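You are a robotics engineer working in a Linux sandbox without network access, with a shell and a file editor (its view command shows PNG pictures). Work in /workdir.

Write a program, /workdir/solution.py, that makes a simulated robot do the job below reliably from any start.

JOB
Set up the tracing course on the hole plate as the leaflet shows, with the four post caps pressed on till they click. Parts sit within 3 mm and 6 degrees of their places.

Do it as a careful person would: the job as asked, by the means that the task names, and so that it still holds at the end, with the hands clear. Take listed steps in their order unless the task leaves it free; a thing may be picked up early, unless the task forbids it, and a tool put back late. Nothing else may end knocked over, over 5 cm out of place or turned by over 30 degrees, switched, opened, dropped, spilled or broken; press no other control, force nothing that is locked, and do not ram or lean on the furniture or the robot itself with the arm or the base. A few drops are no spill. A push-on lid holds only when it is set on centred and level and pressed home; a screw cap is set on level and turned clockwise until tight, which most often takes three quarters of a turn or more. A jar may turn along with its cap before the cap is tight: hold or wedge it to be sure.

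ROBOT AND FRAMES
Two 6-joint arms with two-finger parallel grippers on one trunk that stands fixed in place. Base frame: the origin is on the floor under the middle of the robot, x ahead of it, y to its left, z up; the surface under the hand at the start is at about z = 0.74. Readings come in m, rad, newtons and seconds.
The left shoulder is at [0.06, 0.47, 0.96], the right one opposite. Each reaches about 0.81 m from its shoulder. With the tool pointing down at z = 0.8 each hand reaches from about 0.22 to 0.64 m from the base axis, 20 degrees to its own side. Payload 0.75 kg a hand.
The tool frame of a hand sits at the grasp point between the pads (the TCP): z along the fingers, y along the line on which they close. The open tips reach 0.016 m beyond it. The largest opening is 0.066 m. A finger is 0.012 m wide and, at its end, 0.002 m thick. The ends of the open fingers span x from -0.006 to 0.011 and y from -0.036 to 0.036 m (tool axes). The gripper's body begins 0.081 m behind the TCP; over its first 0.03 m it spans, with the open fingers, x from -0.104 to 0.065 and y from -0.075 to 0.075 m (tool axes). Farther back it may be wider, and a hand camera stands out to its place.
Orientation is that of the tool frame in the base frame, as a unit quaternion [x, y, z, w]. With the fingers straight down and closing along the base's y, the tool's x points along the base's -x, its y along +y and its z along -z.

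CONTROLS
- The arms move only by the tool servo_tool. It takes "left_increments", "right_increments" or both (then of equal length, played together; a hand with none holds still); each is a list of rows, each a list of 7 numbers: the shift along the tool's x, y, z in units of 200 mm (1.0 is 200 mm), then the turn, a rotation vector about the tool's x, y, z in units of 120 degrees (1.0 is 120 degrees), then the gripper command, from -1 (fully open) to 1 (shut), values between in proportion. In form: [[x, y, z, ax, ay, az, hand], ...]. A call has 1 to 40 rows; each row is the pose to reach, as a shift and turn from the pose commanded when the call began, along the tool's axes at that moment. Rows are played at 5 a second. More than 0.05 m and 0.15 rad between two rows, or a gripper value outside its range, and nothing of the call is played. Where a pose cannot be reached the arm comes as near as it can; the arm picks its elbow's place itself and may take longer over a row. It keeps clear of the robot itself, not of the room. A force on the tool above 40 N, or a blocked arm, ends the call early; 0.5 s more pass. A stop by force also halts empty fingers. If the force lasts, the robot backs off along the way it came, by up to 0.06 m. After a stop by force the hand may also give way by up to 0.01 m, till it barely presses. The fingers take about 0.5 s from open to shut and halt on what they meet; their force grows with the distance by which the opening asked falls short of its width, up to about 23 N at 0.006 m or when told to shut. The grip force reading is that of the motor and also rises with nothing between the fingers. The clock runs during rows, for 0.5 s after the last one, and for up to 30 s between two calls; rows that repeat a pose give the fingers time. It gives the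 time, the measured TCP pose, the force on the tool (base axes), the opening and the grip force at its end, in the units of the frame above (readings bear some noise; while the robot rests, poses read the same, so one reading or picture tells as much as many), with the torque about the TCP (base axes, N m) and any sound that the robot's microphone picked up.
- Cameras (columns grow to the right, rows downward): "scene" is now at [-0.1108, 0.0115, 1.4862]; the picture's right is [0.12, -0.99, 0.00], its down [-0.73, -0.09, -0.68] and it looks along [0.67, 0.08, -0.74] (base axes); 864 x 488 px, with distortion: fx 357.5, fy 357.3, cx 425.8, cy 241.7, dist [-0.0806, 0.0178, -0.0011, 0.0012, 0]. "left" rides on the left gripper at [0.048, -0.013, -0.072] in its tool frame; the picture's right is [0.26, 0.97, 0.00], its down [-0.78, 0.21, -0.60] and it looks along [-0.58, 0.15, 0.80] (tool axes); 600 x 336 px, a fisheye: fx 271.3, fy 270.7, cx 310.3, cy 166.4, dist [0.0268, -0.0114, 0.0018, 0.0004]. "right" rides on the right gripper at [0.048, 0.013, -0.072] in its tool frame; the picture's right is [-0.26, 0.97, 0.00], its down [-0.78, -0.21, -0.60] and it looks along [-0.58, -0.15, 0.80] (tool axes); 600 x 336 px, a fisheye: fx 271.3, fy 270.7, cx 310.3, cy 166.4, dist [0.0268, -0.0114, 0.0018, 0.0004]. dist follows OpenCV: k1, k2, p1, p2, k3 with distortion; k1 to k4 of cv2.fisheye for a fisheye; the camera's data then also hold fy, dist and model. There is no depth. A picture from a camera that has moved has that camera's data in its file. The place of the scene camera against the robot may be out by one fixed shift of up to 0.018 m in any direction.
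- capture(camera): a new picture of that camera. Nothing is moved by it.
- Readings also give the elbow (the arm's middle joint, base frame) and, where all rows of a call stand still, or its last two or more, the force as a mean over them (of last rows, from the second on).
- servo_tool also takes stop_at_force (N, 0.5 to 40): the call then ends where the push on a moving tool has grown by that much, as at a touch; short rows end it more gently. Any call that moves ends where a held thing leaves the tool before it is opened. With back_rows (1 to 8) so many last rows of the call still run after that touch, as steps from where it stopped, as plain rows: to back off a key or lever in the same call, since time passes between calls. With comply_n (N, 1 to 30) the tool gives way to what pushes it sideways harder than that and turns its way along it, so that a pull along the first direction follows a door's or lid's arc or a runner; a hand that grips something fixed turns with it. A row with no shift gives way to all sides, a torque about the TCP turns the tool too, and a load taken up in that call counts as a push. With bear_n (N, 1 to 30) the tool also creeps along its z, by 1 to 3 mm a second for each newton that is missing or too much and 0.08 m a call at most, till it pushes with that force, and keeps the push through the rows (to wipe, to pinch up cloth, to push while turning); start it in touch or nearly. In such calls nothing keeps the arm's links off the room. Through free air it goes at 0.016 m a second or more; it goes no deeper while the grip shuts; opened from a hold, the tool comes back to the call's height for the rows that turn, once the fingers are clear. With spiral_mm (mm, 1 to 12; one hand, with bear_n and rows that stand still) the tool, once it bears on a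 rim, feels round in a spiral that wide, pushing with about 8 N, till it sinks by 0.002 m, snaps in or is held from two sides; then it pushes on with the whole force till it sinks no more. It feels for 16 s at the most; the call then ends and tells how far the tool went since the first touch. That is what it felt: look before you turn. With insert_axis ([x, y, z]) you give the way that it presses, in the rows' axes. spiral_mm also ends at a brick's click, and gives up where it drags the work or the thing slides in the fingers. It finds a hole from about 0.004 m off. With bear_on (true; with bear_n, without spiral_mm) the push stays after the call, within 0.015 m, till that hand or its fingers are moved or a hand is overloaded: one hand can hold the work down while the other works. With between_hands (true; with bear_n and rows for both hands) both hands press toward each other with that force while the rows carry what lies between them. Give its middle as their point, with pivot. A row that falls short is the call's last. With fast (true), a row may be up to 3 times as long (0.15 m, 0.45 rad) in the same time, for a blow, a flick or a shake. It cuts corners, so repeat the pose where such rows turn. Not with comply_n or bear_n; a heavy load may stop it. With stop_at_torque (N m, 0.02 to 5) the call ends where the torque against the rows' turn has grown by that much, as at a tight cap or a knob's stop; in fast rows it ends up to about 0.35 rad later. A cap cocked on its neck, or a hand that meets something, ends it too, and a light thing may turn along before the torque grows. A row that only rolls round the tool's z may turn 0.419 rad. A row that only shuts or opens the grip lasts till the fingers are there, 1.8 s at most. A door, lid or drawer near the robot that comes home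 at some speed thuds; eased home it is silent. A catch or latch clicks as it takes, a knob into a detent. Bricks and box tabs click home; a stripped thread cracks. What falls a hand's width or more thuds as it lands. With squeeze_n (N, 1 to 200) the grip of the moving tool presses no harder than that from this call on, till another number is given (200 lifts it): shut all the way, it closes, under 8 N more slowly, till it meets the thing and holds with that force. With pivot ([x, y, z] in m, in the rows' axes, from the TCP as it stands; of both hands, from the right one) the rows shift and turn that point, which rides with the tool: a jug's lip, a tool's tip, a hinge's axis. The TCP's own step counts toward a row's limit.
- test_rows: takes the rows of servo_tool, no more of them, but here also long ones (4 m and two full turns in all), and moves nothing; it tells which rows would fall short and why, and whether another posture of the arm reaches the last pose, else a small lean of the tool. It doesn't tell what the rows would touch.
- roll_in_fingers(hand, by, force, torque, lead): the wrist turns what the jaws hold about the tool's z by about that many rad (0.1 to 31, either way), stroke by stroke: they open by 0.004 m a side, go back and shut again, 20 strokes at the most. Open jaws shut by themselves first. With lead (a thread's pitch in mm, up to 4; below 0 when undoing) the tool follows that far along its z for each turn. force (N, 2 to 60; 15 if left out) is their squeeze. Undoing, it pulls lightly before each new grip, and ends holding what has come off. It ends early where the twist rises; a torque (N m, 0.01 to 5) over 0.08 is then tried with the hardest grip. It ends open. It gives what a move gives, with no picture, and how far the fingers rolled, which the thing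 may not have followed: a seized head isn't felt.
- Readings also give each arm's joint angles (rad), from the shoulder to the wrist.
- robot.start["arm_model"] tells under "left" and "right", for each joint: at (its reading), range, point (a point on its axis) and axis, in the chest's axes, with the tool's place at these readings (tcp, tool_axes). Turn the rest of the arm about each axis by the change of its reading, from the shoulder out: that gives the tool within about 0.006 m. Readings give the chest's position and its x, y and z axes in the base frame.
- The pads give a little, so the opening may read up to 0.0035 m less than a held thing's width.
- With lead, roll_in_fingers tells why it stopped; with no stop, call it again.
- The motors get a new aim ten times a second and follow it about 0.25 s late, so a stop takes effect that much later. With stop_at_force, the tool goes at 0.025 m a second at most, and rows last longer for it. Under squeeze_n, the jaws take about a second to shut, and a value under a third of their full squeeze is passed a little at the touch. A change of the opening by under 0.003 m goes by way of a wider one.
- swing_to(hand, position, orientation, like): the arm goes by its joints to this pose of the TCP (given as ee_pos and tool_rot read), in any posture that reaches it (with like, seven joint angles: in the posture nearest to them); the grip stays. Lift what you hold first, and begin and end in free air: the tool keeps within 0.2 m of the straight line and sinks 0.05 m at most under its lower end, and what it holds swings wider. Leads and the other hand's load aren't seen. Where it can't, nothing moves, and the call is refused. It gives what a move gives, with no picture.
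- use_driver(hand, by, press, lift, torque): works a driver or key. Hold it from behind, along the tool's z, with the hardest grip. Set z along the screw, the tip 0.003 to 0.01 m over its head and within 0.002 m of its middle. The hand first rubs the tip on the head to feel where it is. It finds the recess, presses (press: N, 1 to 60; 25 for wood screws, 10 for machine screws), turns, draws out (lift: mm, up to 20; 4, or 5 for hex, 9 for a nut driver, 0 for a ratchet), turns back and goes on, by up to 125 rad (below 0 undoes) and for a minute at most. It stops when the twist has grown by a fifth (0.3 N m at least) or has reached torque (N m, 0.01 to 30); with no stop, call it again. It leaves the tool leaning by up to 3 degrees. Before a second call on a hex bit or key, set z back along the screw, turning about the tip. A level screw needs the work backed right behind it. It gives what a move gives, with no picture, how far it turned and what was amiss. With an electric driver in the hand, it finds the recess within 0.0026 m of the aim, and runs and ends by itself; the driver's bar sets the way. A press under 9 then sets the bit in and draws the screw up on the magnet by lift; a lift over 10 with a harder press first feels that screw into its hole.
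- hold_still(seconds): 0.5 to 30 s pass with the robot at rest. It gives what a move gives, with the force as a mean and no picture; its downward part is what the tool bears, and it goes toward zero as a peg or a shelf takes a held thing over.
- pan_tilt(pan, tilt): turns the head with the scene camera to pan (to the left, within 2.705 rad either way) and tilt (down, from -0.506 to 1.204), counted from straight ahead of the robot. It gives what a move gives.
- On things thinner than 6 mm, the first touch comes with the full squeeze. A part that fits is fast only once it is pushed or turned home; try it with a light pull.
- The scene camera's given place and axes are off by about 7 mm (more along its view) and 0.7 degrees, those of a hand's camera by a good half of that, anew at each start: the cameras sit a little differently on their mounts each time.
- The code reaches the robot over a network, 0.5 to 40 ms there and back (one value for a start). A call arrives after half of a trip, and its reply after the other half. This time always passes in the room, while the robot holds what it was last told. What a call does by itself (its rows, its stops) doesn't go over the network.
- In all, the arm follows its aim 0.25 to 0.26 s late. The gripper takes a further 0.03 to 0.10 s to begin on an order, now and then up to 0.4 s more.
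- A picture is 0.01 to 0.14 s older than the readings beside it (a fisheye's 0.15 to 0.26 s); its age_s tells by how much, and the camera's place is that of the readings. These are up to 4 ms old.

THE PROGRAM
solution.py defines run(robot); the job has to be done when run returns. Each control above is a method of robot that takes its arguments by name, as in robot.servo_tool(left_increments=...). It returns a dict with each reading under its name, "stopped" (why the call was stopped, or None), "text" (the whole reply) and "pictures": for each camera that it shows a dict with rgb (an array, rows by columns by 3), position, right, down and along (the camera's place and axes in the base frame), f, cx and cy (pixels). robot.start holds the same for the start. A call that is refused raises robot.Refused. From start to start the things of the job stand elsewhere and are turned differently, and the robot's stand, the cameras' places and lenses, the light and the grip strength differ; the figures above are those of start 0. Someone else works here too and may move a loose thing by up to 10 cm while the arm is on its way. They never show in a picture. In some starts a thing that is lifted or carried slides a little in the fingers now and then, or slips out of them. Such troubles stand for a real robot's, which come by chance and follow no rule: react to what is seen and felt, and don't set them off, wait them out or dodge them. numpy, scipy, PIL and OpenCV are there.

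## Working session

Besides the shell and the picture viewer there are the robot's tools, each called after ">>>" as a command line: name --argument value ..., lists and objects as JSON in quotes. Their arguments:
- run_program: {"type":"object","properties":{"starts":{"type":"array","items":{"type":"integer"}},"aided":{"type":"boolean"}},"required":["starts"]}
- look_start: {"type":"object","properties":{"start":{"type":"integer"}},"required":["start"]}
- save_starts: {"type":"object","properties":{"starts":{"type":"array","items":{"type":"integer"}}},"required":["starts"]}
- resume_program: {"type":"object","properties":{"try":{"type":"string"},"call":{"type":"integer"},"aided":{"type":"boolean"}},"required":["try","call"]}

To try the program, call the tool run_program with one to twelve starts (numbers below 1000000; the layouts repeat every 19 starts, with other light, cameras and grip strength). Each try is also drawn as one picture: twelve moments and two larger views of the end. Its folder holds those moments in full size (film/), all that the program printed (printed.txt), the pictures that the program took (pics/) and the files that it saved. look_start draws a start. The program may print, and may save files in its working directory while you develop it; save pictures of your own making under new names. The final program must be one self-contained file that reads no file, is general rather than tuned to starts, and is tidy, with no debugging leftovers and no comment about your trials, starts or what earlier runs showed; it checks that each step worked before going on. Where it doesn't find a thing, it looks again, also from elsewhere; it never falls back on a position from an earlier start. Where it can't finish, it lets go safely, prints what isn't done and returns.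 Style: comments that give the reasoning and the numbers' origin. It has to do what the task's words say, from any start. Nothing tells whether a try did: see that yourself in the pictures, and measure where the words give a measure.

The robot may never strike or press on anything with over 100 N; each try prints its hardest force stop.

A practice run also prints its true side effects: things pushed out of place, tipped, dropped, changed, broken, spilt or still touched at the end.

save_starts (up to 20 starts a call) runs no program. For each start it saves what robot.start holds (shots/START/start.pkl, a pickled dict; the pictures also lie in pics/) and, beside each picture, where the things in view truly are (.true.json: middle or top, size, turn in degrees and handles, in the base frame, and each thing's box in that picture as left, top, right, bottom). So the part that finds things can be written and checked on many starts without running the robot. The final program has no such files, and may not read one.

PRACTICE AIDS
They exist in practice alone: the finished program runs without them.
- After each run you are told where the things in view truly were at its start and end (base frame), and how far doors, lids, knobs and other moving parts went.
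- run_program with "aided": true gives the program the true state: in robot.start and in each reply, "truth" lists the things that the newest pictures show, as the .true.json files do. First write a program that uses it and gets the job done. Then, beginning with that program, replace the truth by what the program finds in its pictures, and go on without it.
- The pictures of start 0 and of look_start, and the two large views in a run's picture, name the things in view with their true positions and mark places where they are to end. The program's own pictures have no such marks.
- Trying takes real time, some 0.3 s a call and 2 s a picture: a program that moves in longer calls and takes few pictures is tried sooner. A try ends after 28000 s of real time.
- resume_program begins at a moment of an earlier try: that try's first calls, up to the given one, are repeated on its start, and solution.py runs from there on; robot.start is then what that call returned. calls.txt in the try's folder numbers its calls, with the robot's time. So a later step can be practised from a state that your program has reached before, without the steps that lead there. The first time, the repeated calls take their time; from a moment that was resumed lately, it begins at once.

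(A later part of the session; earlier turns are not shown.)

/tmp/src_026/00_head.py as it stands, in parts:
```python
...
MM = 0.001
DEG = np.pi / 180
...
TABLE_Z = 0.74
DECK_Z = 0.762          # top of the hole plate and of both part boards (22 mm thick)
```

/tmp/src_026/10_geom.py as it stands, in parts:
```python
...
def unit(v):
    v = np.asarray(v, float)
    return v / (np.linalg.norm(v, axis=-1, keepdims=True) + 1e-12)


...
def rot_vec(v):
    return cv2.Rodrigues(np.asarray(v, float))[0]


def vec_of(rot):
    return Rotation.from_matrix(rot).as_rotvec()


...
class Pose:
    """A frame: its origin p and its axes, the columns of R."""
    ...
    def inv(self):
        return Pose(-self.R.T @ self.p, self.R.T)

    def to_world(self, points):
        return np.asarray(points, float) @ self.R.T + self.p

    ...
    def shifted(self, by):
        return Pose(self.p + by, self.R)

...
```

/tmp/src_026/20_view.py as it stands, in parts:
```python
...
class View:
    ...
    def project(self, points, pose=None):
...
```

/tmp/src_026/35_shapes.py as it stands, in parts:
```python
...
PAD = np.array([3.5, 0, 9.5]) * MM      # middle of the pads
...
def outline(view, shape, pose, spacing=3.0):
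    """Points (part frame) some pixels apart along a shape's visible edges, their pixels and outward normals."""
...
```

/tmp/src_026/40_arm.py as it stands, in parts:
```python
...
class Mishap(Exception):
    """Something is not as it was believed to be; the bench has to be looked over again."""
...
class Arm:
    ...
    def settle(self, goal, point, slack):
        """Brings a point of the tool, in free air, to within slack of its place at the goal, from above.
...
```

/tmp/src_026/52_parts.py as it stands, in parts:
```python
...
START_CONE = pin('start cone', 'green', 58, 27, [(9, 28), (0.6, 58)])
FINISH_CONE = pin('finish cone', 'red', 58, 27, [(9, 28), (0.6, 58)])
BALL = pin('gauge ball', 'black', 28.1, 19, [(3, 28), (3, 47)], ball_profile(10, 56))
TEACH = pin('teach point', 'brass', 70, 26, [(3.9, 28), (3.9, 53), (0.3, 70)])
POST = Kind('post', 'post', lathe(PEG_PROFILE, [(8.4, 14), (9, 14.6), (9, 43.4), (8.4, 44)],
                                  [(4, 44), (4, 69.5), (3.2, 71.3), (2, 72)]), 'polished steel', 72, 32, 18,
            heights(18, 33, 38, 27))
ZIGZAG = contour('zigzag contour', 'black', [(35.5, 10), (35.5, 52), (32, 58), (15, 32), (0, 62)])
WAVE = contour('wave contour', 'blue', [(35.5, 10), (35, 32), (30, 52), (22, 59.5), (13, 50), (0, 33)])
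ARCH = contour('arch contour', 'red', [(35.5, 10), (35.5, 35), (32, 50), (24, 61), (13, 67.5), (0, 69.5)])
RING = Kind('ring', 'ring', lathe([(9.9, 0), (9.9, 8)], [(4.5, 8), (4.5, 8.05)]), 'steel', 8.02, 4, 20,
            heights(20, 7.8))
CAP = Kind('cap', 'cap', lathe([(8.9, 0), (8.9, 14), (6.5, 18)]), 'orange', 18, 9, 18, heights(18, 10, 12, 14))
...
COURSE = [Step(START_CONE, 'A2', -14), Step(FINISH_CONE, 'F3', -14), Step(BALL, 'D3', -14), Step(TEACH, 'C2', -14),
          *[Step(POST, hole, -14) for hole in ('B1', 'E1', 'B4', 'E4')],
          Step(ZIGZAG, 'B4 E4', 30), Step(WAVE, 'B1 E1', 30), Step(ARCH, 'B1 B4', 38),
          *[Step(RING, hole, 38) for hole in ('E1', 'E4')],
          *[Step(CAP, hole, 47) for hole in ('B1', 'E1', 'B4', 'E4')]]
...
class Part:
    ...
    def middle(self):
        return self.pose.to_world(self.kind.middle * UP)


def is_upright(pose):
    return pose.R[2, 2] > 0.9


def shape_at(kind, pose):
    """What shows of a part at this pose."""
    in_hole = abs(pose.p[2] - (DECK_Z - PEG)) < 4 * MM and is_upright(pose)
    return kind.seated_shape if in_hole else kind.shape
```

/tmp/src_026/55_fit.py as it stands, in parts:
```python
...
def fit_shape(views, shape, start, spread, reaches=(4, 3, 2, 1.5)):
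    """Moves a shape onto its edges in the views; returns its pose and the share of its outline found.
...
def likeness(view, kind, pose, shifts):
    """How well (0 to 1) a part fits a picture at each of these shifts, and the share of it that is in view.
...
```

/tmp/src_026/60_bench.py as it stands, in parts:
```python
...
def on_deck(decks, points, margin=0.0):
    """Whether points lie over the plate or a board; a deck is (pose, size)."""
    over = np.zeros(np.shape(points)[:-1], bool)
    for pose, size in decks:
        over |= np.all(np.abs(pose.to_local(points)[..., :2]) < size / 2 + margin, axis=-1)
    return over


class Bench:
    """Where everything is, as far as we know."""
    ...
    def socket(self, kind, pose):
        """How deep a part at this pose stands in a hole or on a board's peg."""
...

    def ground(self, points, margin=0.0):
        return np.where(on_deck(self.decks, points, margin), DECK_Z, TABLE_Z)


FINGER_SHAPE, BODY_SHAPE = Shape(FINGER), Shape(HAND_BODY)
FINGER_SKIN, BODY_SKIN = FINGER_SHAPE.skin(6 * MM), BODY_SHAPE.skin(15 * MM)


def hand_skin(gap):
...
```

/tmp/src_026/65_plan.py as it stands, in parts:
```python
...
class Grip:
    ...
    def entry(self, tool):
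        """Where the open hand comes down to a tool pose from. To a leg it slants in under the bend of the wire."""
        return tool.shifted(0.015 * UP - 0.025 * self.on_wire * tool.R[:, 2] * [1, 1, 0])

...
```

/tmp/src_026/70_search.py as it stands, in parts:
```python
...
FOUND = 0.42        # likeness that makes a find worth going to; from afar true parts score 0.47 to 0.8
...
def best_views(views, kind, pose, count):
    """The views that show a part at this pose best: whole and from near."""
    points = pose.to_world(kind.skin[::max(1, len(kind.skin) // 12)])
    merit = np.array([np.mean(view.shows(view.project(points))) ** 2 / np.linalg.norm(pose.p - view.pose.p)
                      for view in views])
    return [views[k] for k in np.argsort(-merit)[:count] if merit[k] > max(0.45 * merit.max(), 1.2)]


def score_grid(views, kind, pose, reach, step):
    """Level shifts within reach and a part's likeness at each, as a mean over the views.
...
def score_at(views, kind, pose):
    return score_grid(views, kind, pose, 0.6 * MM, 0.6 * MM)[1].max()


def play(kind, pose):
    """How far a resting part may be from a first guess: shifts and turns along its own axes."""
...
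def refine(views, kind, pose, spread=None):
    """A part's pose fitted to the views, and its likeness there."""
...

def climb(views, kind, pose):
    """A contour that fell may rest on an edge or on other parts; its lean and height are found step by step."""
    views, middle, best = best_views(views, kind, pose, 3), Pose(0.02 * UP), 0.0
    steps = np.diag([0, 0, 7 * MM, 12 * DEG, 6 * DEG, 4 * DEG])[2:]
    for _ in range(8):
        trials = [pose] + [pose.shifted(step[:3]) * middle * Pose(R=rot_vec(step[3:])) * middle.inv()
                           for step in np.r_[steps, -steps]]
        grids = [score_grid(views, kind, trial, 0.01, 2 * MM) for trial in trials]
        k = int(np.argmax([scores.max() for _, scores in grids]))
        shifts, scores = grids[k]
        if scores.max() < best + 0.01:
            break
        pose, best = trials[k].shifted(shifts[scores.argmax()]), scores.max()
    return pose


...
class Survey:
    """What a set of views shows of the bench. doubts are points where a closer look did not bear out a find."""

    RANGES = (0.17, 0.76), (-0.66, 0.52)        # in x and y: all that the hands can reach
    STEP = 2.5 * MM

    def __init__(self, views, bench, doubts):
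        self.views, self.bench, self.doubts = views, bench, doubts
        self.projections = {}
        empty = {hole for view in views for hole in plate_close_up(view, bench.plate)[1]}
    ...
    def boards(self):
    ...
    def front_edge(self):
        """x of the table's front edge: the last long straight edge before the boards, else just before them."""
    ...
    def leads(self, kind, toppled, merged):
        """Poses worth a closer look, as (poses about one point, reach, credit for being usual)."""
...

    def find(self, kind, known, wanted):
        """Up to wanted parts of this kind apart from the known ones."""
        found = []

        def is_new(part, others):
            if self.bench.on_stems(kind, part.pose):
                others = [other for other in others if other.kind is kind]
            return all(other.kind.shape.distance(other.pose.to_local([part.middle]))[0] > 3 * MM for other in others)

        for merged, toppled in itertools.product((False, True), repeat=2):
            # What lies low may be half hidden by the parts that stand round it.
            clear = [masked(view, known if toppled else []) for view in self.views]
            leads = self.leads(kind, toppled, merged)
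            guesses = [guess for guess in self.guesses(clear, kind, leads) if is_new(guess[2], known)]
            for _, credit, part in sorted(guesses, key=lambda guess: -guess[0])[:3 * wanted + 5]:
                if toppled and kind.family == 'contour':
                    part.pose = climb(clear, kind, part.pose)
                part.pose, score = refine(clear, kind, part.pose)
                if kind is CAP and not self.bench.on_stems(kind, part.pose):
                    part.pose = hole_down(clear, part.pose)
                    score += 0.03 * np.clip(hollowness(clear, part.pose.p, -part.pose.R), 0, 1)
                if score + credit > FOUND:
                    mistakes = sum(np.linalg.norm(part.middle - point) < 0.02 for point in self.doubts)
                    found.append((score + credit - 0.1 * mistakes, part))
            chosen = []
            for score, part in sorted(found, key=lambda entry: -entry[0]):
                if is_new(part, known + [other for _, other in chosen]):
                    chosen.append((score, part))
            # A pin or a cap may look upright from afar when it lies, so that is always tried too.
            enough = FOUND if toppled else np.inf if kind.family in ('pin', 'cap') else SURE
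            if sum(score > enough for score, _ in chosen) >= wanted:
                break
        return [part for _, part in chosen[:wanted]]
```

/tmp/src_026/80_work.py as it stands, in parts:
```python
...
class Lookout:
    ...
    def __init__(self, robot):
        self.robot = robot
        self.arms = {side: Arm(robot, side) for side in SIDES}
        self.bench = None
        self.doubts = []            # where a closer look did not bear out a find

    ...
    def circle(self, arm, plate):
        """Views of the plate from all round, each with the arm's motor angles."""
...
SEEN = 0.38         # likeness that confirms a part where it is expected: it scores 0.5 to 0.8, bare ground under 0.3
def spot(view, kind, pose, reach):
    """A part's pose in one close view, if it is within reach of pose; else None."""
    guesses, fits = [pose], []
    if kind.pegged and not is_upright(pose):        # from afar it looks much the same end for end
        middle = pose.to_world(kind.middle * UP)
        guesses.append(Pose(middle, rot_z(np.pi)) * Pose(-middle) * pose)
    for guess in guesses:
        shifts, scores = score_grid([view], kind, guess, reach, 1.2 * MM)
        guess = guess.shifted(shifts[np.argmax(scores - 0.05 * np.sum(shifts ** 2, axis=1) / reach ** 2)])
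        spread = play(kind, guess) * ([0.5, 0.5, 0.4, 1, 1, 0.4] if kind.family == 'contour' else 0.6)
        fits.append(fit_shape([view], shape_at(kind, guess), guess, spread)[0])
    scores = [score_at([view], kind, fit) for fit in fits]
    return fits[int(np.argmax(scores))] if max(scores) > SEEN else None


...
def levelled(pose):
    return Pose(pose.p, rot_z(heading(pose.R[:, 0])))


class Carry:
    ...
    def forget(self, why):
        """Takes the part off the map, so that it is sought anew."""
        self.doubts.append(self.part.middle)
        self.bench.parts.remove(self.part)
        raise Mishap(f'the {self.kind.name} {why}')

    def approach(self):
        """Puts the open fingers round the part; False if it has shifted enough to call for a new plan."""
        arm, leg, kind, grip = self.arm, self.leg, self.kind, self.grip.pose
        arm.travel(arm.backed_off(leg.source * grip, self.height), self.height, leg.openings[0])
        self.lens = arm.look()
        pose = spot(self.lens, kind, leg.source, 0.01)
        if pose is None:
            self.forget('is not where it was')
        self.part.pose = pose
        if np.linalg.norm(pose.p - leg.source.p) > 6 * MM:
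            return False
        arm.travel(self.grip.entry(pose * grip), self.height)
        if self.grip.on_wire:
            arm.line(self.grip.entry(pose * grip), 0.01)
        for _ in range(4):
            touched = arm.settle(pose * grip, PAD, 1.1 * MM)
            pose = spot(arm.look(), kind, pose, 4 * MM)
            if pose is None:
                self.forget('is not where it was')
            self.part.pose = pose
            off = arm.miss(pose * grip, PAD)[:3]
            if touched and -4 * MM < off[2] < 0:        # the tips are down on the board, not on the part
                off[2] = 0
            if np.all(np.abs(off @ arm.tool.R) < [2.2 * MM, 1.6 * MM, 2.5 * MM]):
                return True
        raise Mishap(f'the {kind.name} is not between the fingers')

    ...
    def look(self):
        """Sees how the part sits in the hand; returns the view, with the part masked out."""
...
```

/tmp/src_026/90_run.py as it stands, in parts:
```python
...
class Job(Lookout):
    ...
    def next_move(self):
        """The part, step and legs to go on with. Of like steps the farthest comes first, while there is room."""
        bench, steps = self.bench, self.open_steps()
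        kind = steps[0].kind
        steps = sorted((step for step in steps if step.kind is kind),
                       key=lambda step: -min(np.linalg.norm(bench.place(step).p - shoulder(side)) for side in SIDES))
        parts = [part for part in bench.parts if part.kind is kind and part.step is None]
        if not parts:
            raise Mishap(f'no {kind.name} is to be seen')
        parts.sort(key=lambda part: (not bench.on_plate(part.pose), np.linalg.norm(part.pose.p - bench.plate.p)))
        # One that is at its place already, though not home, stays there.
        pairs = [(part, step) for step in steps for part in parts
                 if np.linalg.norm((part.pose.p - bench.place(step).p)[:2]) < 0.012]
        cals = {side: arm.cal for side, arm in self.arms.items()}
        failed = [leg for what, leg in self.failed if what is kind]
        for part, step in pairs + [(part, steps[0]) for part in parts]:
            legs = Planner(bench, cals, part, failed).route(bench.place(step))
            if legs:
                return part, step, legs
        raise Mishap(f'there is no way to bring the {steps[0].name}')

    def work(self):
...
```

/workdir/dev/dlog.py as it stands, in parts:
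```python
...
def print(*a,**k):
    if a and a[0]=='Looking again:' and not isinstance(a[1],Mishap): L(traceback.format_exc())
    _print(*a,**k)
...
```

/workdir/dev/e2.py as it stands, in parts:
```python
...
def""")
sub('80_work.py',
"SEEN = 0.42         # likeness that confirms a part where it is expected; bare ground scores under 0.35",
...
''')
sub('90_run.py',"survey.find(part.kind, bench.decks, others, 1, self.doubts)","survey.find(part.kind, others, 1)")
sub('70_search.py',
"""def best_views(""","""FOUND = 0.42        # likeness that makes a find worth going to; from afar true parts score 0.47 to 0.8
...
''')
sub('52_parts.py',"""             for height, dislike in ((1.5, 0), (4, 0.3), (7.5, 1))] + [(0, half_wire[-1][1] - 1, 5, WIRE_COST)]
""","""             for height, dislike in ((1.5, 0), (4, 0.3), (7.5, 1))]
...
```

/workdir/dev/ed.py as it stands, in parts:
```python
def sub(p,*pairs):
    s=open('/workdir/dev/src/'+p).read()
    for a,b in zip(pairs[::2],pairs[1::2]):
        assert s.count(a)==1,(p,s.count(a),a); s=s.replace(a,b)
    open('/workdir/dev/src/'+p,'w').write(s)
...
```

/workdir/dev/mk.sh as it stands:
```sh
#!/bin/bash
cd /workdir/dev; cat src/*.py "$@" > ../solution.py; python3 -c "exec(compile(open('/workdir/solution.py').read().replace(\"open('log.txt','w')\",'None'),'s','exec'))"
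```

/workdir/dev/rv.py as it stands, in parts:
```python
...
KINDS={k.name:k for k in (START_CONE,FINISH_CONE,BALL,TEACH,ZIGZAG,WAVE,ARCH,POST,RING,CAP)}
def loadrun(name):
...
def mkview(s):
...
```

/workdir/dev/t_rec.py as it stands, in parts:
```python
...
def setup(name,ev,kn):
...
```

```bash
cd /workdir/dev && cat > /tmp/e.py <<'E'
import sys; sys.path.append('/workdir/dev')
from ed import *
sub('80_work.py',"""        for _ in range(4):
            touched = arm.settle(pose * grip, PAD, 1.1 * MM)
            pose = spot(arm.look(), kind, pose, 4 * MM)
""","""        reach = 5 * MM / unit(self.lens.pose.p - pose.p)[2]        # the lower a view, the more it misjudges distance
        for _ in range(4):
            touched = arm.settle(pose * grip, PAD, 1.1 * MM)
            pose = spot(arm.look(), kind, pose, reach)
""")
sub('60_bench.py',"""    def ground(self, points, margin=0.0):
        return np.where(on_deck(self.decks, points, margin), DECK_Z, TABLE_Z)
""","""    def ground(self, points, margin=0.0):
        return np.where(on_deck(self.decks, points, margin), DECK_Z, TABLE_Z)

    def is_buried(self, kind, pose):
        \"\"\"Whether a pose has a part deeper in the table or a deck than a fit's error explains.\"\"\"
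        skin = pose.to_world(kind.skin)
        return np.max(self.ground(skin, -6 * MM) - skin[:, 2]) > 7 * MM + self.socket(kind, pose)
""")
sub('70_search.py',"def climb(views, kind, pose):","def climb(views, bench, kind, pose):",
"""        trials = [pose] + [pose.shifted(step[:3]) * middle * Pose(R=rot_vec(step[3:])) * middle.inv()
                           for step in np.r_[steps, -steps]]
""","""        trials = [pose.shifted(step[:3]) * middle * Pose(R=rot_vec(step[3:])) * middle.inv()
                  for step in np.r_[steps, -steps]]
        trials = [pose] + [trial for trial in trials if not bench.is_buried(kind, trial)]
""","climb(clear, kind, part.pose)","climb(clear, self.bench, kind, part.pose)")
E
python3 /tmp/e.py
cat > /tmp/v.py <<'E'
import sys; sys.path.append('/workdir/dev')
from rv import *
import rv
d=loadrun('026_start102')
s=d['shots'][97]; v=mkview(s); k,new,old=s['fits'][0]
for reach in (4,8,10,12,14):
    SE=rv.spot.__globals__; SE['SEEN']=-1
    P=spot(v,WAVE,Pose(*old),reach*MM); print(reach,P.p/MM,score_at([v],WAVE,P))
print(5/unit(Pose(*d['shots'][96]['cam']).p-old[0])[2])
E
python3 /tmp/v.py
cat > t_fall.py <<'E'
from t_rec import *
import rv
G=refine.__globals__; _r=refine
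def rf(views,kind,pose,spread=None):
    r=_r(views,kind,pose,spread); LOG.append(r); return r
G['refine']=rf
for name in sys.argv[1:]:
    d,views,b,sv,kind=setup(*name.split(':')); t0=time.time(); LOG=[]
    F=sv.find(kind,b.parts,1)
    print(name,'%.0fs'%(time.time()-t0),[((p.middle/MM).round(),p.pose.R[2].round(2)) for p in F])
    for P,s in sorted(LOG,key=lambda e:-e[1])[:5]:
        skin=P.to_world(kind.skin); print('     %.2f'%s,(P.p/MM).round(),P.R[2].round(2),'depth %.0f'%(np.max(b.ground(skin,-6*MM)-skin[:,2])/MM),flush=True)
E
python3 t_fall.py 026_start95:0:wave 026_start106:0:arch 026_start102:1:wave 026_start102:2:wave; grep -l 'c \[[^;]*\]L' ../runs/02*/log.txt
```

```text
4 [639.105 204.946 768.72 ] 0.345427309253856
8 [638.984 203.733 768.803] 0.3472694818949346
10 [638.984 203.733 768.803] 0.3472694818949346
12 [639.084 204.011 768.579] 0.3634379793355795
14 [639.084 204.011 768.579] 0.3634379793355795
11.381106356387031
026_start95:0:wave 4s [(array([598., 255., 771.]), array([0.01, 0.  , 1.  ]))]
     0.55 [598. 256. 767.] [0.01 0.   1.  ] depth -4
     0.49 [600. 255. 767.] [ 0.01 -0.    1.  ] depth -5
     0.41 [595. 256. 767.] [0.02 0.01 1.  ] depth -4
     0.02 [463. -36. 789.] [-0.04 -0.01  1.  ] depth -25
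     0.02 [459. -33. 807.] [-0.03  0.01  1.  ] depth -43
026_start106:0:arch 14s [(array([535., 283., 770.]), array([-0.01,  0.1 ,  1.  ]))]
     0.67 [536. 283. 767.] [-0.01  0.1   1.  ] depth -3
     0.60 [535. 283. 767.] [-0.01 -0.06  1.  ] depth -4
     0.52 [534. 283. 768.] [-0.  0.  1.] depth -6
     0.50 [531. 283. 774.] [-0.01  0.99 -0.17] depth 2
     0.40 [535. 284. 765.] [-0. -0.  1.] depth -3
026_start102:1:wave 5s [(array([636., 217., 774.]), array([-0.01, -0.02,  1.  ]))]
     0.56 [636. 216. 770.] [-0.01 -0.02  1.  ] depth -7
     0.38 [636. 217. 768.] [ 0.01 -0.02  1.  ] depth -5
     0.37 [638. 218. 767.] [ 0.   -0.03  1.  ] depth -5
     0.25 [662. 179. 739.] [-0.01  0.01  1.  ] depth 24
     0.25 [664. 181. 741.] [-0.01 -0.01  1.  ] depth 22
026_start102:2:wave 7s [(array([638., 219., 772.]), array([ 0., -0.,  1.]))]
     0.56 [638. 219. 768.] [ 0. -0.  1.] depth -5
     0.52 [645. 219. 766.] [-0.03  0.    1.  ] depth -2
     0.48 [640. 221. 764.] [-0.01 -0.    1.  ] depth -1
     0.44 [676. 238. 743.] [ 0.03 -0.    1.  ] depth 19
     0.43 [676. 238. 743.] [ 0.03 -0.    1.  ] depth 19
../runs/022_start43/log.txt
../runs/026_start102/log.txt
../runs/026_start106/log.txt
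../runs/026_start95/log.txt
```

```bash
cd /workdir/dev && cat > /tmp/v.py <<'E'
import sys; sys.path.append('/workdir/dev')
from t_rec import *
d=loadrun('026_start102')
s=d['shots'][97]; v=mkview(s); k,new,old=s['fits'][0]; G=Pose(*old); kind=WAVE
spread = play(kind, G) * [0.5, 0.5, 0.4, 1, 1, 0.4]
shifts,scores=score_grid([v],kind,G,0.012,1.2*MM)
for k in np.argsort(-scores)[:12]:
    g=G.shifted(shifts[k]); out=[]
    for reaches in ((4,3,2,1.5),(8,6,4,3,2,1.5),(14,10,7,5,3,2,1.5)):
        t0=time.time(); P=fit_shape([v],kind.shape,g,spread,reaches)[0]; out.append('%s %.2f %.2fs'%((P.p/MM).round(1),score_at([v],kind,P),time.time()-t0))
    print((shifts[k]/MM).round(1),'%.2f'%scores[k],out)
print(np.round(scores.reshape(21,21)[::2,::2]*100).astype(int))
d,views,b,sv,kind=setup('026_start106','0','arch')
F=sv.find(kind,b.parts,1)[0].pose
U,su=refine(views,kind,Pose([0.534,0.283,0.768],levelled(F).R)); print(U.p,su,F.p,score_at(best_views(views,kind,F,3),kind,F))
ims=[]
for v in best_views(views,kind,F,3):
    c=v.project(F.to_world([[0,0,0.03]]))[0].round().astype(int); sc=3
    im=np.ascontiguousarray(cv2.resize(np.clip(v.rgb[...,::-1]*1.1,0,255).astype(np.uint8),None,fx=sc,fy=sc,interpolation=cv2.INTER_CUBIC))
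    for P,col in ((U,(0,255,0)),(F,(255,0,255))):
        for p in outline(v,kind.shape,P,2)[1]: cv2.circle(im,tuple(((p+0.5)*sc-0.5).round().astype(int).tolist()),1,col,-1)
    im=cv2.copyMakeBorder(im,300,300,300,300,0); ims.append(im[c[1]*sc+100:c[1]*sc+500,c[0]*sc+20:c[0]*sc+580])
    print(score_at([v],kind,U),score_at([v],kind,F))
show_grid(ims,3)
E
python3 /tmp/v.py
```

```text
[ 1.2 -4.8  0. ] 0.34 ['[639.1 204.  768.6] 0.36 0.06s', '[639.  204.  768.9] 0.37 0.08s', '[637.1 216.  772.4] 0.55 0.10s']
[-0.  -3.6  0. ] 0.33 ['[639.  203.7 768.8] 0.35 0.06s', '[639.  203.9 768.8] 0.36 0.09s', '[637.1 216.  772.4] 0.55 0.11s']
[ 1.2 -6.   0. ] 0.33 ['[639.  203.7 768.8] 0.35 0.06s', '[639.  203.8 768.9] 0.36 0.10s', '[637.2 216.  772.4] 0.55 0.11s']
[-0.  -4.8  0. ] 0.32 ['[638.9 203.9 769. ] 0.37 0.06s', '[639.  203.9 769. ] 0.37 0.12s', '[637.1 216.  772.4] 0.55 0.16s']
[-0.  -2.4  0. ] 0.32 ['[638.8 204.7 769.1] 0.37 0.10s', '[639.  204.1 768.8] 0.35 0.14s', '[637.4 214.1 771.8] 0.53 0.17s']
[ 1.2 -3.6  0. ] 0.32 ['[639.  204.1 768.7] 0.36 0.10s', '[639.  204.  768.8] 0.35 0.15s', '[637.1 216.1 772.5] 0.56 0.17s']
[-0. -6.  0.] 0.32 ['[638.9 202.1 768.9] 0.36 0.09s', '[639.  203.8 768.9] 0.36 0.14s', '[638.9 205.3 769.3] 0.37 0.17s']
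[-0.  -1.2  0. ] 0.32 ['[639.1 204.9 768.7] 0.35 0.09s', '[639.3 205.8 768.7] 0.36 0.14s', '[637.1 216.1 772.5] 0.56 0.17s']
[ 1.2 -1.2  0. ] 0.31 ['[638.7 207.6 769. ] 0.28 0.10s', '[638.4 208.9 769.6] 0.32 0.14s', '[637.1 215.9 772.4] 0.55 0.16s']
[ 1.2 -2.4  0. ] 0.30 ['[638.7 205.3 769. ] 0.35 0.09s', '[638.8 204.9 769. ] 0.37 0.14s', '[637.1 216.1 772.5] 0.56 0.16s']
[ 2.4 -6.   0. ] 0.30 ['[638.9 203.7 768.7] 0.31 0.09s', '[639.1 203.3 768.6] 0.34 0.13s', '[637.2 216.  772.4] 0.55 0.17s']
[-1.2 -1.2  0. ] 0.30 ['[638.8 205.3 768.6] 0.35 0.09s', '[639.2 205.6 768.8] 0.37 0.13s', '[639.4 206.8 768.8] 0.38 0.17s']
[[ 4  6  6  9  7  7  6  7  8 10  8]
 [ 3  4  7  9 10 12 15 15 17 18 15]
 [ 7  9 10 14 17 17 18 19 17 17 19]
 [ 8 12 14 15 17 17 17 17 18 18 17]
 [18 16 16 19 21 27 24 21 18 18 19]
 [21 25 29 32 32 29 24 23 19 19 19]
 [22 27 29 29 26 26 24 21 18 15 19]
 [20 19 22 26 27 25 19 20 20 20 20]
 [22 24 26 28 27 26 25 22 21 21 20]
 [22 21 22 22 21 23 22 21 18 17 16]
 [16 16 14 12 16 14 12 12 11  9  7]]
[0.534 0.283 0.768] 0.5215588352027589 [0.536 0.283 0.767] 0.48220016430915036
0.6883268341100474 0.6672316020468311
0.5267529648627806 0.5053232636711433
0.3363436339007565 0.25763046150312313
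```

View /tmp/g.png

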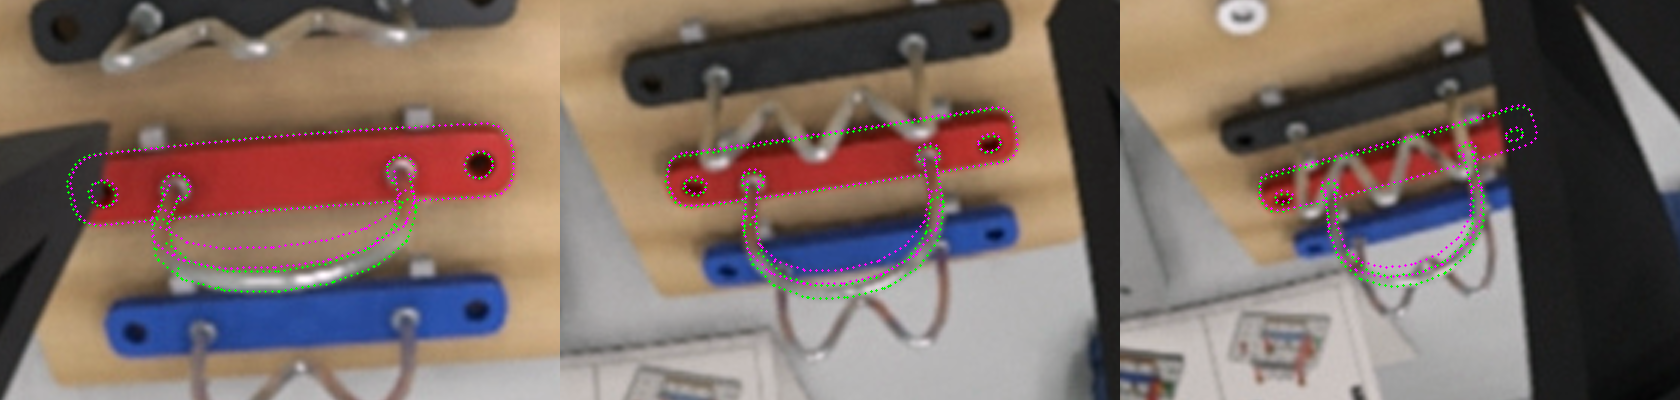

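```bash
cd /workdir/dev && cat > /tmp/e.py <<'E'
import sys; sys.path.append('/workdir/dev')
from ed import *
sub('80_work.py',"""        reach = 5 * MM / unit(self.lens.pose.p - pose.p)[2]        # the lower a view, the more it misjudges distance
""","","spot(arm.look(), kind, pose, reach)","spot(arm.look(), kind, pose, 4 * MM)",
"""        fits.append(fit_shape([view], shape_at(kind, guess), guess, spread)[0])
    scores = [score_at([view], kind, fit) for fit in fits]
    return fits[int(np.argmax(scores))] if max(scores) > SEEN else None
""","""        # A low view misjudges distance and height together, and close up 3 mm are 10 pixels. So a second
        # fit seeks the edges farther out; it has to be clearly better to count.
        for reaches, handicap in (((4, 3, 2, 1.5), 0), ((14, 10, 7, 5, 3, 2, 1.5), 0.05)):
            fit = fit_shape([view], shape_at(kind, guess), guess, spread, reaches)[0]
            fits.append((score_at([view], kind, fit) - handicap, fit))
    score, pose = max(fits, key=lambda entry: entry[0])
    return pose if score > SEEN else None
""")
sub('70_search.py',"""            leads = self.leads(kind, toppled, merged)
""","""            leads = self.leads(kind, toppled, merged)
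            if toppled and kind.family == 'contour':        # the masks raise all scores, so it is judged anew
                leads += [([part.pose], 2 * MM, 0.03) for _, part in found if is_upright(part.pose)]
""")
sub('90_run.py',"""        raise Mishap(f'there is no way to bring the {steps[0].name}')
""","""        # Its pose may have been misjudged, so it is sought anew.
        bench.parts = [part for part in bench.parts if part not in parts]
        raise Mishap(f'there is no way to bring the {steps[0].name}')
""")
E
python3 /tmp/e.py
cat > t_spot.py <<'E'
from rv import *
G=spot.__globals__; G['SEEN']=-1
for name in sys.argv[1:]:
  for f in sorted(glob.glob(f'/workdir/runs/{name}*/out.pkl')):
    run=f.split('/')[3]; d=loadrun(run); n0=0; last=None
    for n,s in enumerate(d['shots']):
        if s['tag'].startswith('approach') and s['fits']:
            k,new,old=s['fits'][0]; v=mkview(s); kind=KINDS[k]; first=np.linalg.norm(v.pose.p-old[0])>0.14 and last!=n-1; last=n
            P=spot(v,kind,Pose(*old),0.01 if first else 4*MM); n0+=1
            if np.linalg.norm(P.p-new[0])>1.2*MM: print(run,n,k,'first' if first else 'close','old %.2f'%score_at([v],kind,Pose(*new)),((new[0]-old[0])/MM).round(1),'new %.2f'%score_at([v],kind,P),((P.p-old[0])/MM).round(1),(vec_of(P.R@old[1].T)/DEG).round(),flush=True)
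E
(python3 t_spot.py 026 023 > /tmp/a.txt &  python3 t_spot.py 025 024 > /tmp/b.txt; wait); cat /tmp/a.txt /tmp/b.txt;  python3 t_fall.py 026_start95:0:wave 026_start106:0:arch 026_start102:1:wave | grep start; grep -n 'c \[[^;]*\]L' ../runs/0{19,2[0-2]}*/log.txt | cut -c1-100
```

```text
026_start102 95 wave contour first old 0.44 [  3.  -10.    0.7] new 0.51 [ 1.6 -9.7  1.8] [-0. -4. -0.]
026_start102 96 wave contour close old 0.45 [-0.6  0.  -0.1] new 0.55 [-1.8  1.4  1.3] [-1. -4. -1.]
026_start102 97 wave contour close old 0.35 [ 0.5 -4.1  0.1] new 0.56 [-1.6  7.4  4. ] [ 0. -5. -0.]
023_start58 266 cap close old 0.15 [-2.7 -1.6 -0. ] new 0.13 [-0.3 -0.2  0.1] [0. 0. 0.]
023_start58 283 cap first old 0.20 [-1.6 -1.4 -0.1] new 0.19 [-1.6  0.6 -0. ] [0. 0. 0.]
023_start58 302 cap close old 0.22 [-2.2 -3.6 -0.1] new 0.22 [-2.2 -1.5  0. ] [0. 0. 0.]
023_start58 338 cap first old 0.16 [-4.7 -6.6 -0.2] new 0.14 [-3.5  1.9  0.1] [0. 0. 0.]
023_start73 82 zigzag contour first old 0.63 [ 1.3 -1.3  0.4] new 0.62 [ 1.3  0.4 -0. ] [-1. -1. -0.]
023_start73 446 cap close old 0.57 [-0.   1.5  0.1] new 0.57 [-0.   0.2  0.1] [-0.  0.  1.]
023_start73 473 cap close old 0.23 [-1.   2.2 -0.1] new 0.22 [-0.2  1.2 -0.1] [0. 0. 0.]
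025_start83 85 zigzag contour close old 0.39 [-1.1  1.7  0.3] new 0.51 [-0.5  4.6  4.1] [ 0. -0. -0.]
025_start83 86 zigzag contour close old 0.40 [-0.2  0.5 -0.2] new 0.49 [0.2 3.4 4.1] [-0. -1.  0.]
025_start83 87 zigzag contour close old 0.40 [-0.1  1.4 -0.6] new 0.50 [0.3 2.8 4.2] [-1. -1.  0.]
025_start83 106 zigzag contour close old 0.40 [1.3 1.2 0.7] new 0.54 [-0.   4.   4.3] [-0.  0. -0.]
025_start91 85 zigzag contour close old 0.66 [0.  0.7 1.4] new 0.67 [ 0.  -1.5  0.2] [-0.  0.  0.]
024_start78 80 zigzag contour close old 0.60 [ 0.1 -2.7  1.2] new 0.55 [ 0.  -1.1  0.9] [1. 0. 0.]
024_start78 117 ring close old 0.09 [-0.3 -2.3 -0. ] new 0.15 [-2.8  1.8  0. ] [0. 0. 0.]
024_start80 74 post close old 0.57 [ 2.   0.6 -0.1] new 0.67 [ 1.3  0.6 -1.8] [0. 0. 0.]
024_start85 79 zigzag contour close old 0.44 [-0.1  1.8  0.4] new 0.50 [ 0.1 -1.1  1.9] [-0. -0. -0.]
024_start89 91 wave contour close old 0.66 [-0.5 -1.1  0.1] new 0.65 [ 0.4 -2.  -1.3] [-1. -0. -0.]
026_start95:0:wave 5s [(array([598., 255., 771.]), array([0.01, 0.  , 1.  ]))]
026_start106:0:arch 12s [(array([535., 283., 770.]), array([-0.01,  0.1 ,  1.  ]))]
026_start102:1:wave 5s [(array([636., 217., 774.]), array([-0.01, -0.02,  1.  ]))]
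../runs/022_start43/log.txt:224:    arch c [424, 170, 762]; cap [401, -355, 761]; cap [400, -205, 76
../runs/022_start43/log.txt:231:    arch c [423, 170, 763]; cap [402, -355, 760]; cap [399, -205, 76grep: ../runs/019*/log.txt: No such file or directory
```

```bash
cd /workdir/dev && python3 t_fall.py 026_start106:0:arch 026_start102:0:wave; cat > /tmp/v.py <<'E'
from t_rec import *
for f in sorted(glob.glob('/workdir/runs/02[3-6]*/out.pkl')):
    run=f.split('/')[3]; d=loadrun(run); e=d['events'][0]
    print(run,[(p[0][:4],(np.arcsin(p[1][1][2,:2])/DEG).round().astype(int).tolist()) for p in e['parts'] if 'contour' in p[0] and p[1][1][2,2]<0.9995])
E
cp /tmp/v.py t_lean.py; python3 t_lean.py | grep '('; grep -c 'L;\|L$' ../runs/02[2-6]*/log.txt | grep -v ':[01]$'
```

```text
026_start106:0:arch 11s [(array([535., 283., 770.]), array([-0.01,  0.1 ,  1.  ]))]
     0.67 [536. 283. 767.] [-0.01  0.1   1.  ] depth -3
     0.62 [534. 283. 769.] [-0.02  0.02  1.  ] depth -6
     0.60 [535. 283. 767.] [-0.01 -0.06  1.  ] depth -4
     0.52 [534. 283. 768.] [-0.  0.  1.] depth -6
     0.50 [531. 283. 774.] [-0.01  0.99 -0.17] depth 2
026_start102:0:wave 45s [(array([635., 217., 773.]), array([-0.  , -0.01,  1.  ]))]
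     0.51 [636. 219. 768.] [-0.01  0.08  1.  ] depth -5
     0.51 [635. 217. 769.] [-0.   -0.01  1.  ] depth -7
     0.51 [635. 217. 769.] [ 0.   -0.01  1.  ] depth -7
     0.51 [633. 217. 772.] [-0.    0.11  0.99] depth -9
     0.51 [634. 217. 771.] [ 0.   -0.01  1.  ] depth -9
025_start92 [('zigz', [-1, -2])]
026_start102 [('wave', [0, 5])]
026_start106 [('arch', [-1, 32])]
026_start95 [('wave', [-1, 33]), ('zigz', [1, -2])]
../runs/022_start41/log.txt:6
../runs/022_start43/log.txt:2
../runs/022_start56/log.txt:2
../runs/023_start58/log.txt:4
../runs/023_start64/log.txt:2
../runs/023_start73/log.txt:7
../runs/023_start75/log.txt:2
../runs/025_start94/log.txt:2
../runs/026_start102/log.txt:7
../runs/026_start106/log.txt:7
../runs/026_start95/log.txt:7
```

```bash
cd /workdir/dev && cat > /tmp/e.py <<'E'
import sys; sys.path.append('/workdir/dev')
from ed import *
sub('70_search.py',"""                leads += [([part.pose], 2 * MM, 0.03) for _, part in found if is_upright(part.pose)]
""","""                leads += [([part.pose], 2 * MM, 0) for _, part in found if is_level(part.pose)]
""","""                if toppled and kind.family == 'contour':
                    part.pose = climb(""","""                if toppled and kind.family == 'contour' and not is_level(part.pose):
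                    part.pose = climb(""",
"""                if score + credit > FOUND:
                    mistakes = sum(np.linalg.norm(part.middle - point) < 0.02 for point in self.doubts)
                    found.append((score + credit - 0.1 * mistakes, part))
""","""                if score + credit > FOUND:
                    found.append((score + credit - self.distrust(part), part))
""","""    def find(self, kind, known, wanted):
""","""    def distrust(self, part):
        \"\"\"What speaks against a find besides its likeness.

        A slight lean is rare and from afar fits about as well as none. Each closer look that failed
        here counts too, and more so if it was for a part that stood or lay like this one.
        \"\"\"
        failed = [other for other in self.doubts if np.linalg.norm(part.middle - other.middle) < 0.02]
        alike = [other for other in failed if is_upright(other.pose) == is_upright(part.pose)]
        return 0.08 * (is_upright(part.pose) and not is_level(part.pose)) + 0.06 * len(failed) + 0.04 * len(alike)

    def find(self, kind, known, wanted):
""",'doubts are points where a closer look did not bear out a find.','doubts are the finds that a closer look did not bear out.')
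sub('80_work.py',"self.doubts.append(self.part.middle)","self.doubts.append(self.part)","# where a closer look did not bear out a find","# finds that a closer look did not bear out")
sub('52_parts.py',"""def shape_at(""","""def is_level(pose):
    return pose.R[2, 2] > np.cos(3.5 * DEG)


def shape_at(""")
E
python3 /tmp/e.py; sed -n '215,235p' ../runs/022_start43/log.txt | grep -A1 survey | cut -c1-330; grep -n survey ../runs/022_start43/log.txt | cut -c1-30;  python3 t_fall.py 026_start106:0:arch 026_start102:0:wave 026_start95:0:wave | grep start; for r in ../runs/0*/log.txt; do grep -H -o '\(arch c\|wave c\|zigzag\) \[[^;]*\]L' $r | head -2; done | tail -30
```

```text
survey #169 plate [480.7  11.5 762. ] -177.6 front 0.283 back 0.609 boards [([467.9, 269.5], 4), ([478.7, -280.1], 0)]
    arch c [424, 170, 759]; cap [401, -356, 761]; cap [400, -205, 761]; cap [400, -307, 761]; cap [400, -255, 761]; ring [378, 298, 762]; ring [383, 228, 762]
--
survey #185 plate [480.6  11.6 762. ] -177.7 front 0.283 back 0.609 boards [([467.9, 269.8], 4), ([478.5, -279.5], 0)]
    arch c [424, 170, 762]; cap [401, -355, 761]; cap [400, -205, 761]; cap [400, -305, 762]; cap [400, -255, 761]; ring [377, 298, 762]; ring [384, 228, 762]; wave c [515, 326, 786]L
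--
survey #201 plate [480.9  11.2 762. ] -177.6 front 0.283 back 0.609 boards [([468.1, 269.7], 4), ([478.5, -280.3], 0)]
    arch c [423, 170, 763]; cap [402, -355, 760]; cap [399, -205, 761]; cap [400, -304, 762]; cap [400, -254, 762]; ring [377, 298, 762]; ring [382, 228, 762]; wave c [516, 326, 781]L
7:survey #32 plate [481.2  11.
176:survey #117 plate [480.9  
209:survey #153 plate [480.7  
216:survey #169 plate [480.7  
223:survey #185 plate [480.6  
230:survey #201 plate [480.9  
237:survey #217 plate [480.8  
244:survey #233 plate [481.   
026_start106:0:arch 11s [(array([534., 283., 773.]), array([-0.02,  0.02,  1.  ]))]
026_start102:0:wave 44s [(array([635., 217., 773.]), array([-0.  , -0.01,  1.  ]))]
026_start95:0:wave 3s [(array([598., 255., 771.]), array([0.01, 0.  , 1.  ]))]
../runs/022_start43/log.txt:wave c [515, 326, 786]L
../runs/022_start43/log.txt:wave c [516, 326, 781]L
../runs/026_start102/log.txt:wave c [636, 214, 774]L
../runs/026_start102/log.txt:wave c [643, 221, 767]L
../runs/026_start106/log.txt:arch c [534, 284, 773]L
../runs/026_start106/log.txt:arch c [532, 284, 776]L
../runs/026_start95/log.txt:wave c [596, 257, 778]L
../runs/026_start95/log.txt:wave c [596, 256, 778]L
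```

```bash
cd /workdir/dev && cat > /tmp/e.py <<'E'
import sys; sys.path.append('/workdir/dev')
from ed import *
sub('70_search.py',"""        return 0.08 * (is_upright(part.pose) and not is_level(part.pose)) + 0.06 * len(failed) + 0.04 * len(alike)
""","""        leans = is_upright(part.pose) and not is_level(part.pose)
        return 0.15 * self.bench.is_buried(part.kind, part.pose) + 0.08 * leans + 0.06 * len(failed) + 0.04 * len(alike)
""")
E
python3 /tmp/e.py; awk 'length>120' src/*.py; (python3 t_fall.py 022_start43:2:wave 022_start43:3:wave > /tmp/a.txt & python3 t_fall.py 022_start43:4:wave 022_start43:5:wave > /tmp/b.txt; wait); cat /tmp/a.txt /tmp/b.txt; cat t_fp.py | head -40
```

```text
022_start43:2:wave 30s [(array([526., 329., 769.]), array([-0.01,  0.46,  0.89]))]
     0.70 [524. 328. 765.] [-0.    0.37  0.93] depth 1
     0.69 [524. 328. 766.] [-0.01  0.4   0.92] depth 1
     0.65 [524. 329. 765.] [-0.01  0.46  0.89] depth 2
     0.56 [530. 328. 765.] [-0.03  0.36  0.93] depth 3
     0.42 [528. 328. 766.] [-0.01 -0.01  1.  ] depth -3
022_start43:3:wave 46s [(array([526., 329., 769.]), array([-0.02,  0.48,  0.88]))]
     0.67 [524. 329. 766.] [-0.02  0.48  0.88] depth 2
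     0.67 [524. 329. 766.] [-0.02  0.48  0.88] depth 2
     0.67 [524. 329. 766.] [-0.02  0.48  0.88] depth 2
     0.67 [524. 328. 766.] [-0.02  0.41  0.91] depth 1
     0.41 [526. 326. 770.] [-0.    0.01  1.  ] depth -8
022_start43:4:wave 18s [(array([524., 328., 771.]), array([-0.01,  0.61,  0.79]))]
     0.68 [522. 328. 767.] [-0.01  0.61  0.79] depth 2
     0.64 [514. 329. 787.] [ 0.07  0.98 -0.2 ] depth -8
     0.64 [515. 324. 786.] [ 0.05  0.98 -0.2 ] depth -8
     0.56 [530. 330. 758.] [-0.03  0.32  0.95] depth 10
     0.51 [536. 338. 737.] [-0.02  0.02  1.  ] depth 26
022_start43:5:wave 34s [(array([526., 328., 768.]), array([0.03, 0.47, 0.88]))]
     0.70 [524. 328. 765.] [0.03 0.47 0.88] depth 4
     0.70 [524. 328. 765.] [0.02 0.47 0.88] depth 4
     0.70 [524. 328. 765.] [0.01 0.38 0.93] depth 2
     0.70 [524. 328. 765.] [0.02 0.42 0.91] depth 3
     0.61 [515. 326. 788.] [ 0.11  0.95 -0.28] depth -4
from t_rec import *
for name in sys.argv[1:]:
    name,ev=name.split(':'); d=loadrun(name); e=d['events'][int(ev)]
    views=[mkview(s) for s in d['shots'][e['n']-16:e['n']]]
    b=Bench(Pose(*e['plate'])); sv=Survey(views,b,[]); b.boards=sv.boards(); b.front=sv.front_edge()
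    for p in e['parts']:
        P=Part(KINDS[p[0]],Pose(*p[1])); P.step=None if p[2] is None else COURSE[p[2]]; b.parts.append(P)
    b.complete(); out=[]
    for kind in KINDS.values():
        t0=time.time(); n=len(list(sv.patches(kind,True))); F=sv.find(kind,b.parts,1)
        out.append('%s n%d %.0fs %s'%(kind.name[:6],n,time.time()-t0,[((p.middle/MM).round().astype(int).tolist(),round(float(p.pose.R[2,2]),1),round(float(refine(views,kind,p.pose)[1]),2)) for p in F] or ''))
    print(name,ev,' | '.join(out),flush=True)
```

```bash
cd /workdir/dev && cat > t_show.py <<'E'
from t_rec import *
G=refine.__globals__; _r=refine
def rf(views,kind,pose,spread=None):
    r=_r(views,kind,pose,spread); LOG.append(r); return r
G['refine']=rf
d,views,b,sv,kind=setup(*sys.argv[1].split(':')); LOG=[]
F=sv.find(kind,b.parts,1)[0].pose
U=max([e for e in LOG if np.linalg.norm(e[0].R[2]-F.R[2])>0.4],key=lambda e:e[1])[0]
ims=[]
for v in best_views(views,kind,F,3):
    c=v.project(F.to_world([[0,0,0.01]]))[0].round().astype(int); sc=3
    im=np.ascontiguousarray(cv2.resize(np.clip(v.rgb[...,::-1]*1.1,0,255).astype(np.uint8),None,fx=sc,fy=sc,interpolation=cv2.INTER_CUBIC))
    for P,col in ((U,(0,255,0)),(F,(255,0,255))):
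        for p in outline(v,kind.shape,P,3)[1]: cv2.circle(im,tuple(((p+0.5)*sc-0.5).round().astype(int).tolist()),1,col,-1)
    im=cv2.copyMakeBorder(im,300,300,300,300,0); ims.append(im[c[1]*sc+70:c[1]*sc+530,c[0]*sc+20:c[0]*sc+580])
show_grid(ims,3)
E
python3 t_show.py 022_start43:4:wave
```

```text
(no output)
```

View /tmp/g.png

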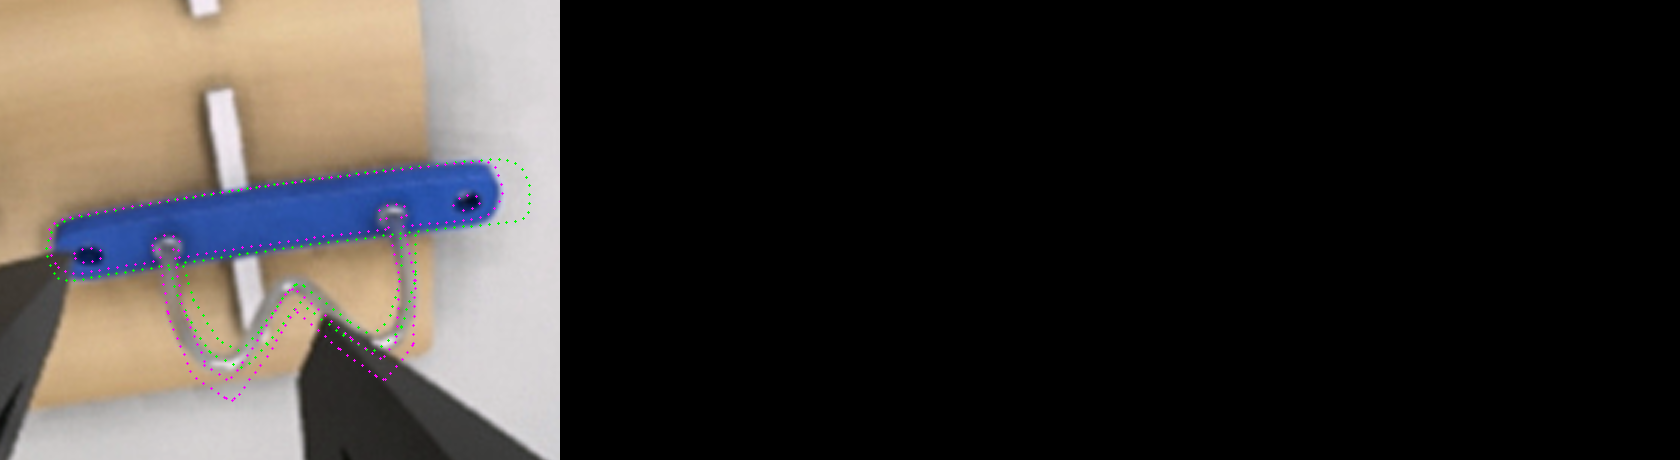

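```bash
cd /workdir/dev && cat > /tmp/e.py <<'E'
import sys; sys.path.append('/workdir/dev')
from ed import *
sub('70_search.py',"""        leans = is_upright(part.pose) and not is_level(part.pose)
""","""        leans = is_level(part.pose, 13 * DEG) and not is_level(part.pose)
""")
sub('52_parts.py',"""def is_level(pose):
    return pose.R[2, 2] > np.cos(3.5 * DEG)
""","""def is_level(pose, within=3.5 * DEG):
    return pose.R[2, 2] > np.cos(within)
""")
E
python3 /tmp/e.py; (python3 t_rec.py 022_start43:2:wave 022_start43:3:wave > /tmp/a.txt & python3 t_rec.py 022_start43:4:wave 022_start43:5:wave > /tmp/b.txt; wait); cat /tmp/a.txt /tmp/b.txt | cut -c1-250
cat > t_all.py <<'E'
# first survey of each run again, with the present code; prints what differs from the logged one
from t_rec import *
for name in sys.argv[1:]:
  for f in sorted(glob.glob(f'/workdir/runs/{name}*/out.pkl')):
    run=f.split('/')[3]; d=loadrun(run); e=d['events'][0]; t0=time.time()
    views=[mkview(s) for s in d['shots'][e['n']-16:e['n']]]
    b=Bench(Pose(*e['plate'])); sv=Survey(views,b,[]); b.boards=sv.boards(); b.front=sv.front_edge(); out=[]
    for kind in (ARCH, WAVE, ZIGZAG, START_CONE, FINISH_CONE, BALL, TEACH, CAP, RING, POST):
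        n=sum(s.kind is kind for s in COURSE); F=sv.find(kind,b.parts,n); b.parts+=F
        if len(F)<n: out.append(kind.name+' missing')
        for p in F:
            if not any(o[0]==kind.name and np.linalg.norm(o[1][0]-p.pose.p)<3*MM and o[1][1][:,2]@p.pose.R[:,2]>0.99 for o in e['parts']) or kind.family=='contour' and not is_level(p.pose): out.append('%s %s %s'%(kind.name,(p.pose.p/MM).round(),p.pose.R[2].round(2)))
    print(run,'%.0fs'%(time.time()-t0),out,flush=True)
E
(python3 t_all.py 026 > /tmp/a.txt & python3 t_all.py 025 > /tmp/b.txt; wait); cat /tmp/a.txt /tmp/b.txt
```

```text
022_start43:2:wave patches [(array([530., 336., 745.]), 0.74, 0.008), (array([720., 504., 745.]), 0.74, 0.042), (array([525., 329., 771.]), 0.762, 0.01)]
  41s [(array([526., 328., 769.]), array([-0.  ,  0.37,  0.93]), np.float64(0.7))]
   l t0 u180 pad[36. 21.] c5.1 to[478.  71. 792.] 9s
022_start43:3:wave patches [(array([541., 339., 745.]), 0.74, 0.008), (array([719., 480., 745.]), 0.74, 0.039), (array([525., 329., 771.]), 0.762, 0.01)]
  72s [(array([526., 329., 769.]), array([-0.02,  0.48,  0.88]), np.float64(0.66))]
   l t35 u150 pad[36. 27.] c6.0 to[478.  71. 792.] 11s
022_start43:4:wave patches [(array([536., 339., 745.]), 0.74, 0.01), (array([716., 479., 745.]), 0.74, 0.038), (array([525., 329., 771.]), 0.762, 0.01)]
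  28s [(array([524., 328., 771.]), array([-0.01,  0.61,  0.79]), np.float64(0.67))]
   l t40 u-105 pad[36. 21.] c6.4 to[478.  72. 792.] 11s
022_start43:5:wave patches [(array([539., 339., 745.]), 0.74, 0.012), (array([704., 501., 745.]), 0.74, 0.048), (array([524., 329., 771.]), 0.762, 0.01)]
  51s [(array([526., 328., 768.]), array([0.03, 0.47, 0.88]), np.float64(0.7))]
   l t20 u-165 pad[36. 21.] c5.8 to[478.  71. 792.] 12s
Still running in the background as job /tmp/bash_jobs.1000/22c8f0f6cd46 (pid 12968).
```

```bash
cat /tmp/a.txt /tmp/b.txt | cut -c1-250; cd /workdir/dev; ./mk.sh dlog.py; timeout 500 python3 mock.py 3 0.3 | tail -5
```

```text
026_start100 56s []
026_start102 108s []
026_start103 72s []
026_start106 63s ['arch contour [534. 283. 768.] [-0.  0.  1.]']
026_start111 49s []
026_start112 63s []
026_start95 57s ['wave contour [598. 256. 767.] [0.01 0.   1.  ]']
026_start97 62s []
026_start98 55s []
026_start99 51s []
025_start79 59s []
025_start81 54s []
025_start83 165s []
025_start86 53s []
025_start87 55s []
025_start91 58s []
025_start92 53s []
025_start93 55s []
025_start94 55s []
025_start96 66s []
Looking again: the hole plate is not where it was
The course is set up.
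calls 688 t 787.8000000000009
```

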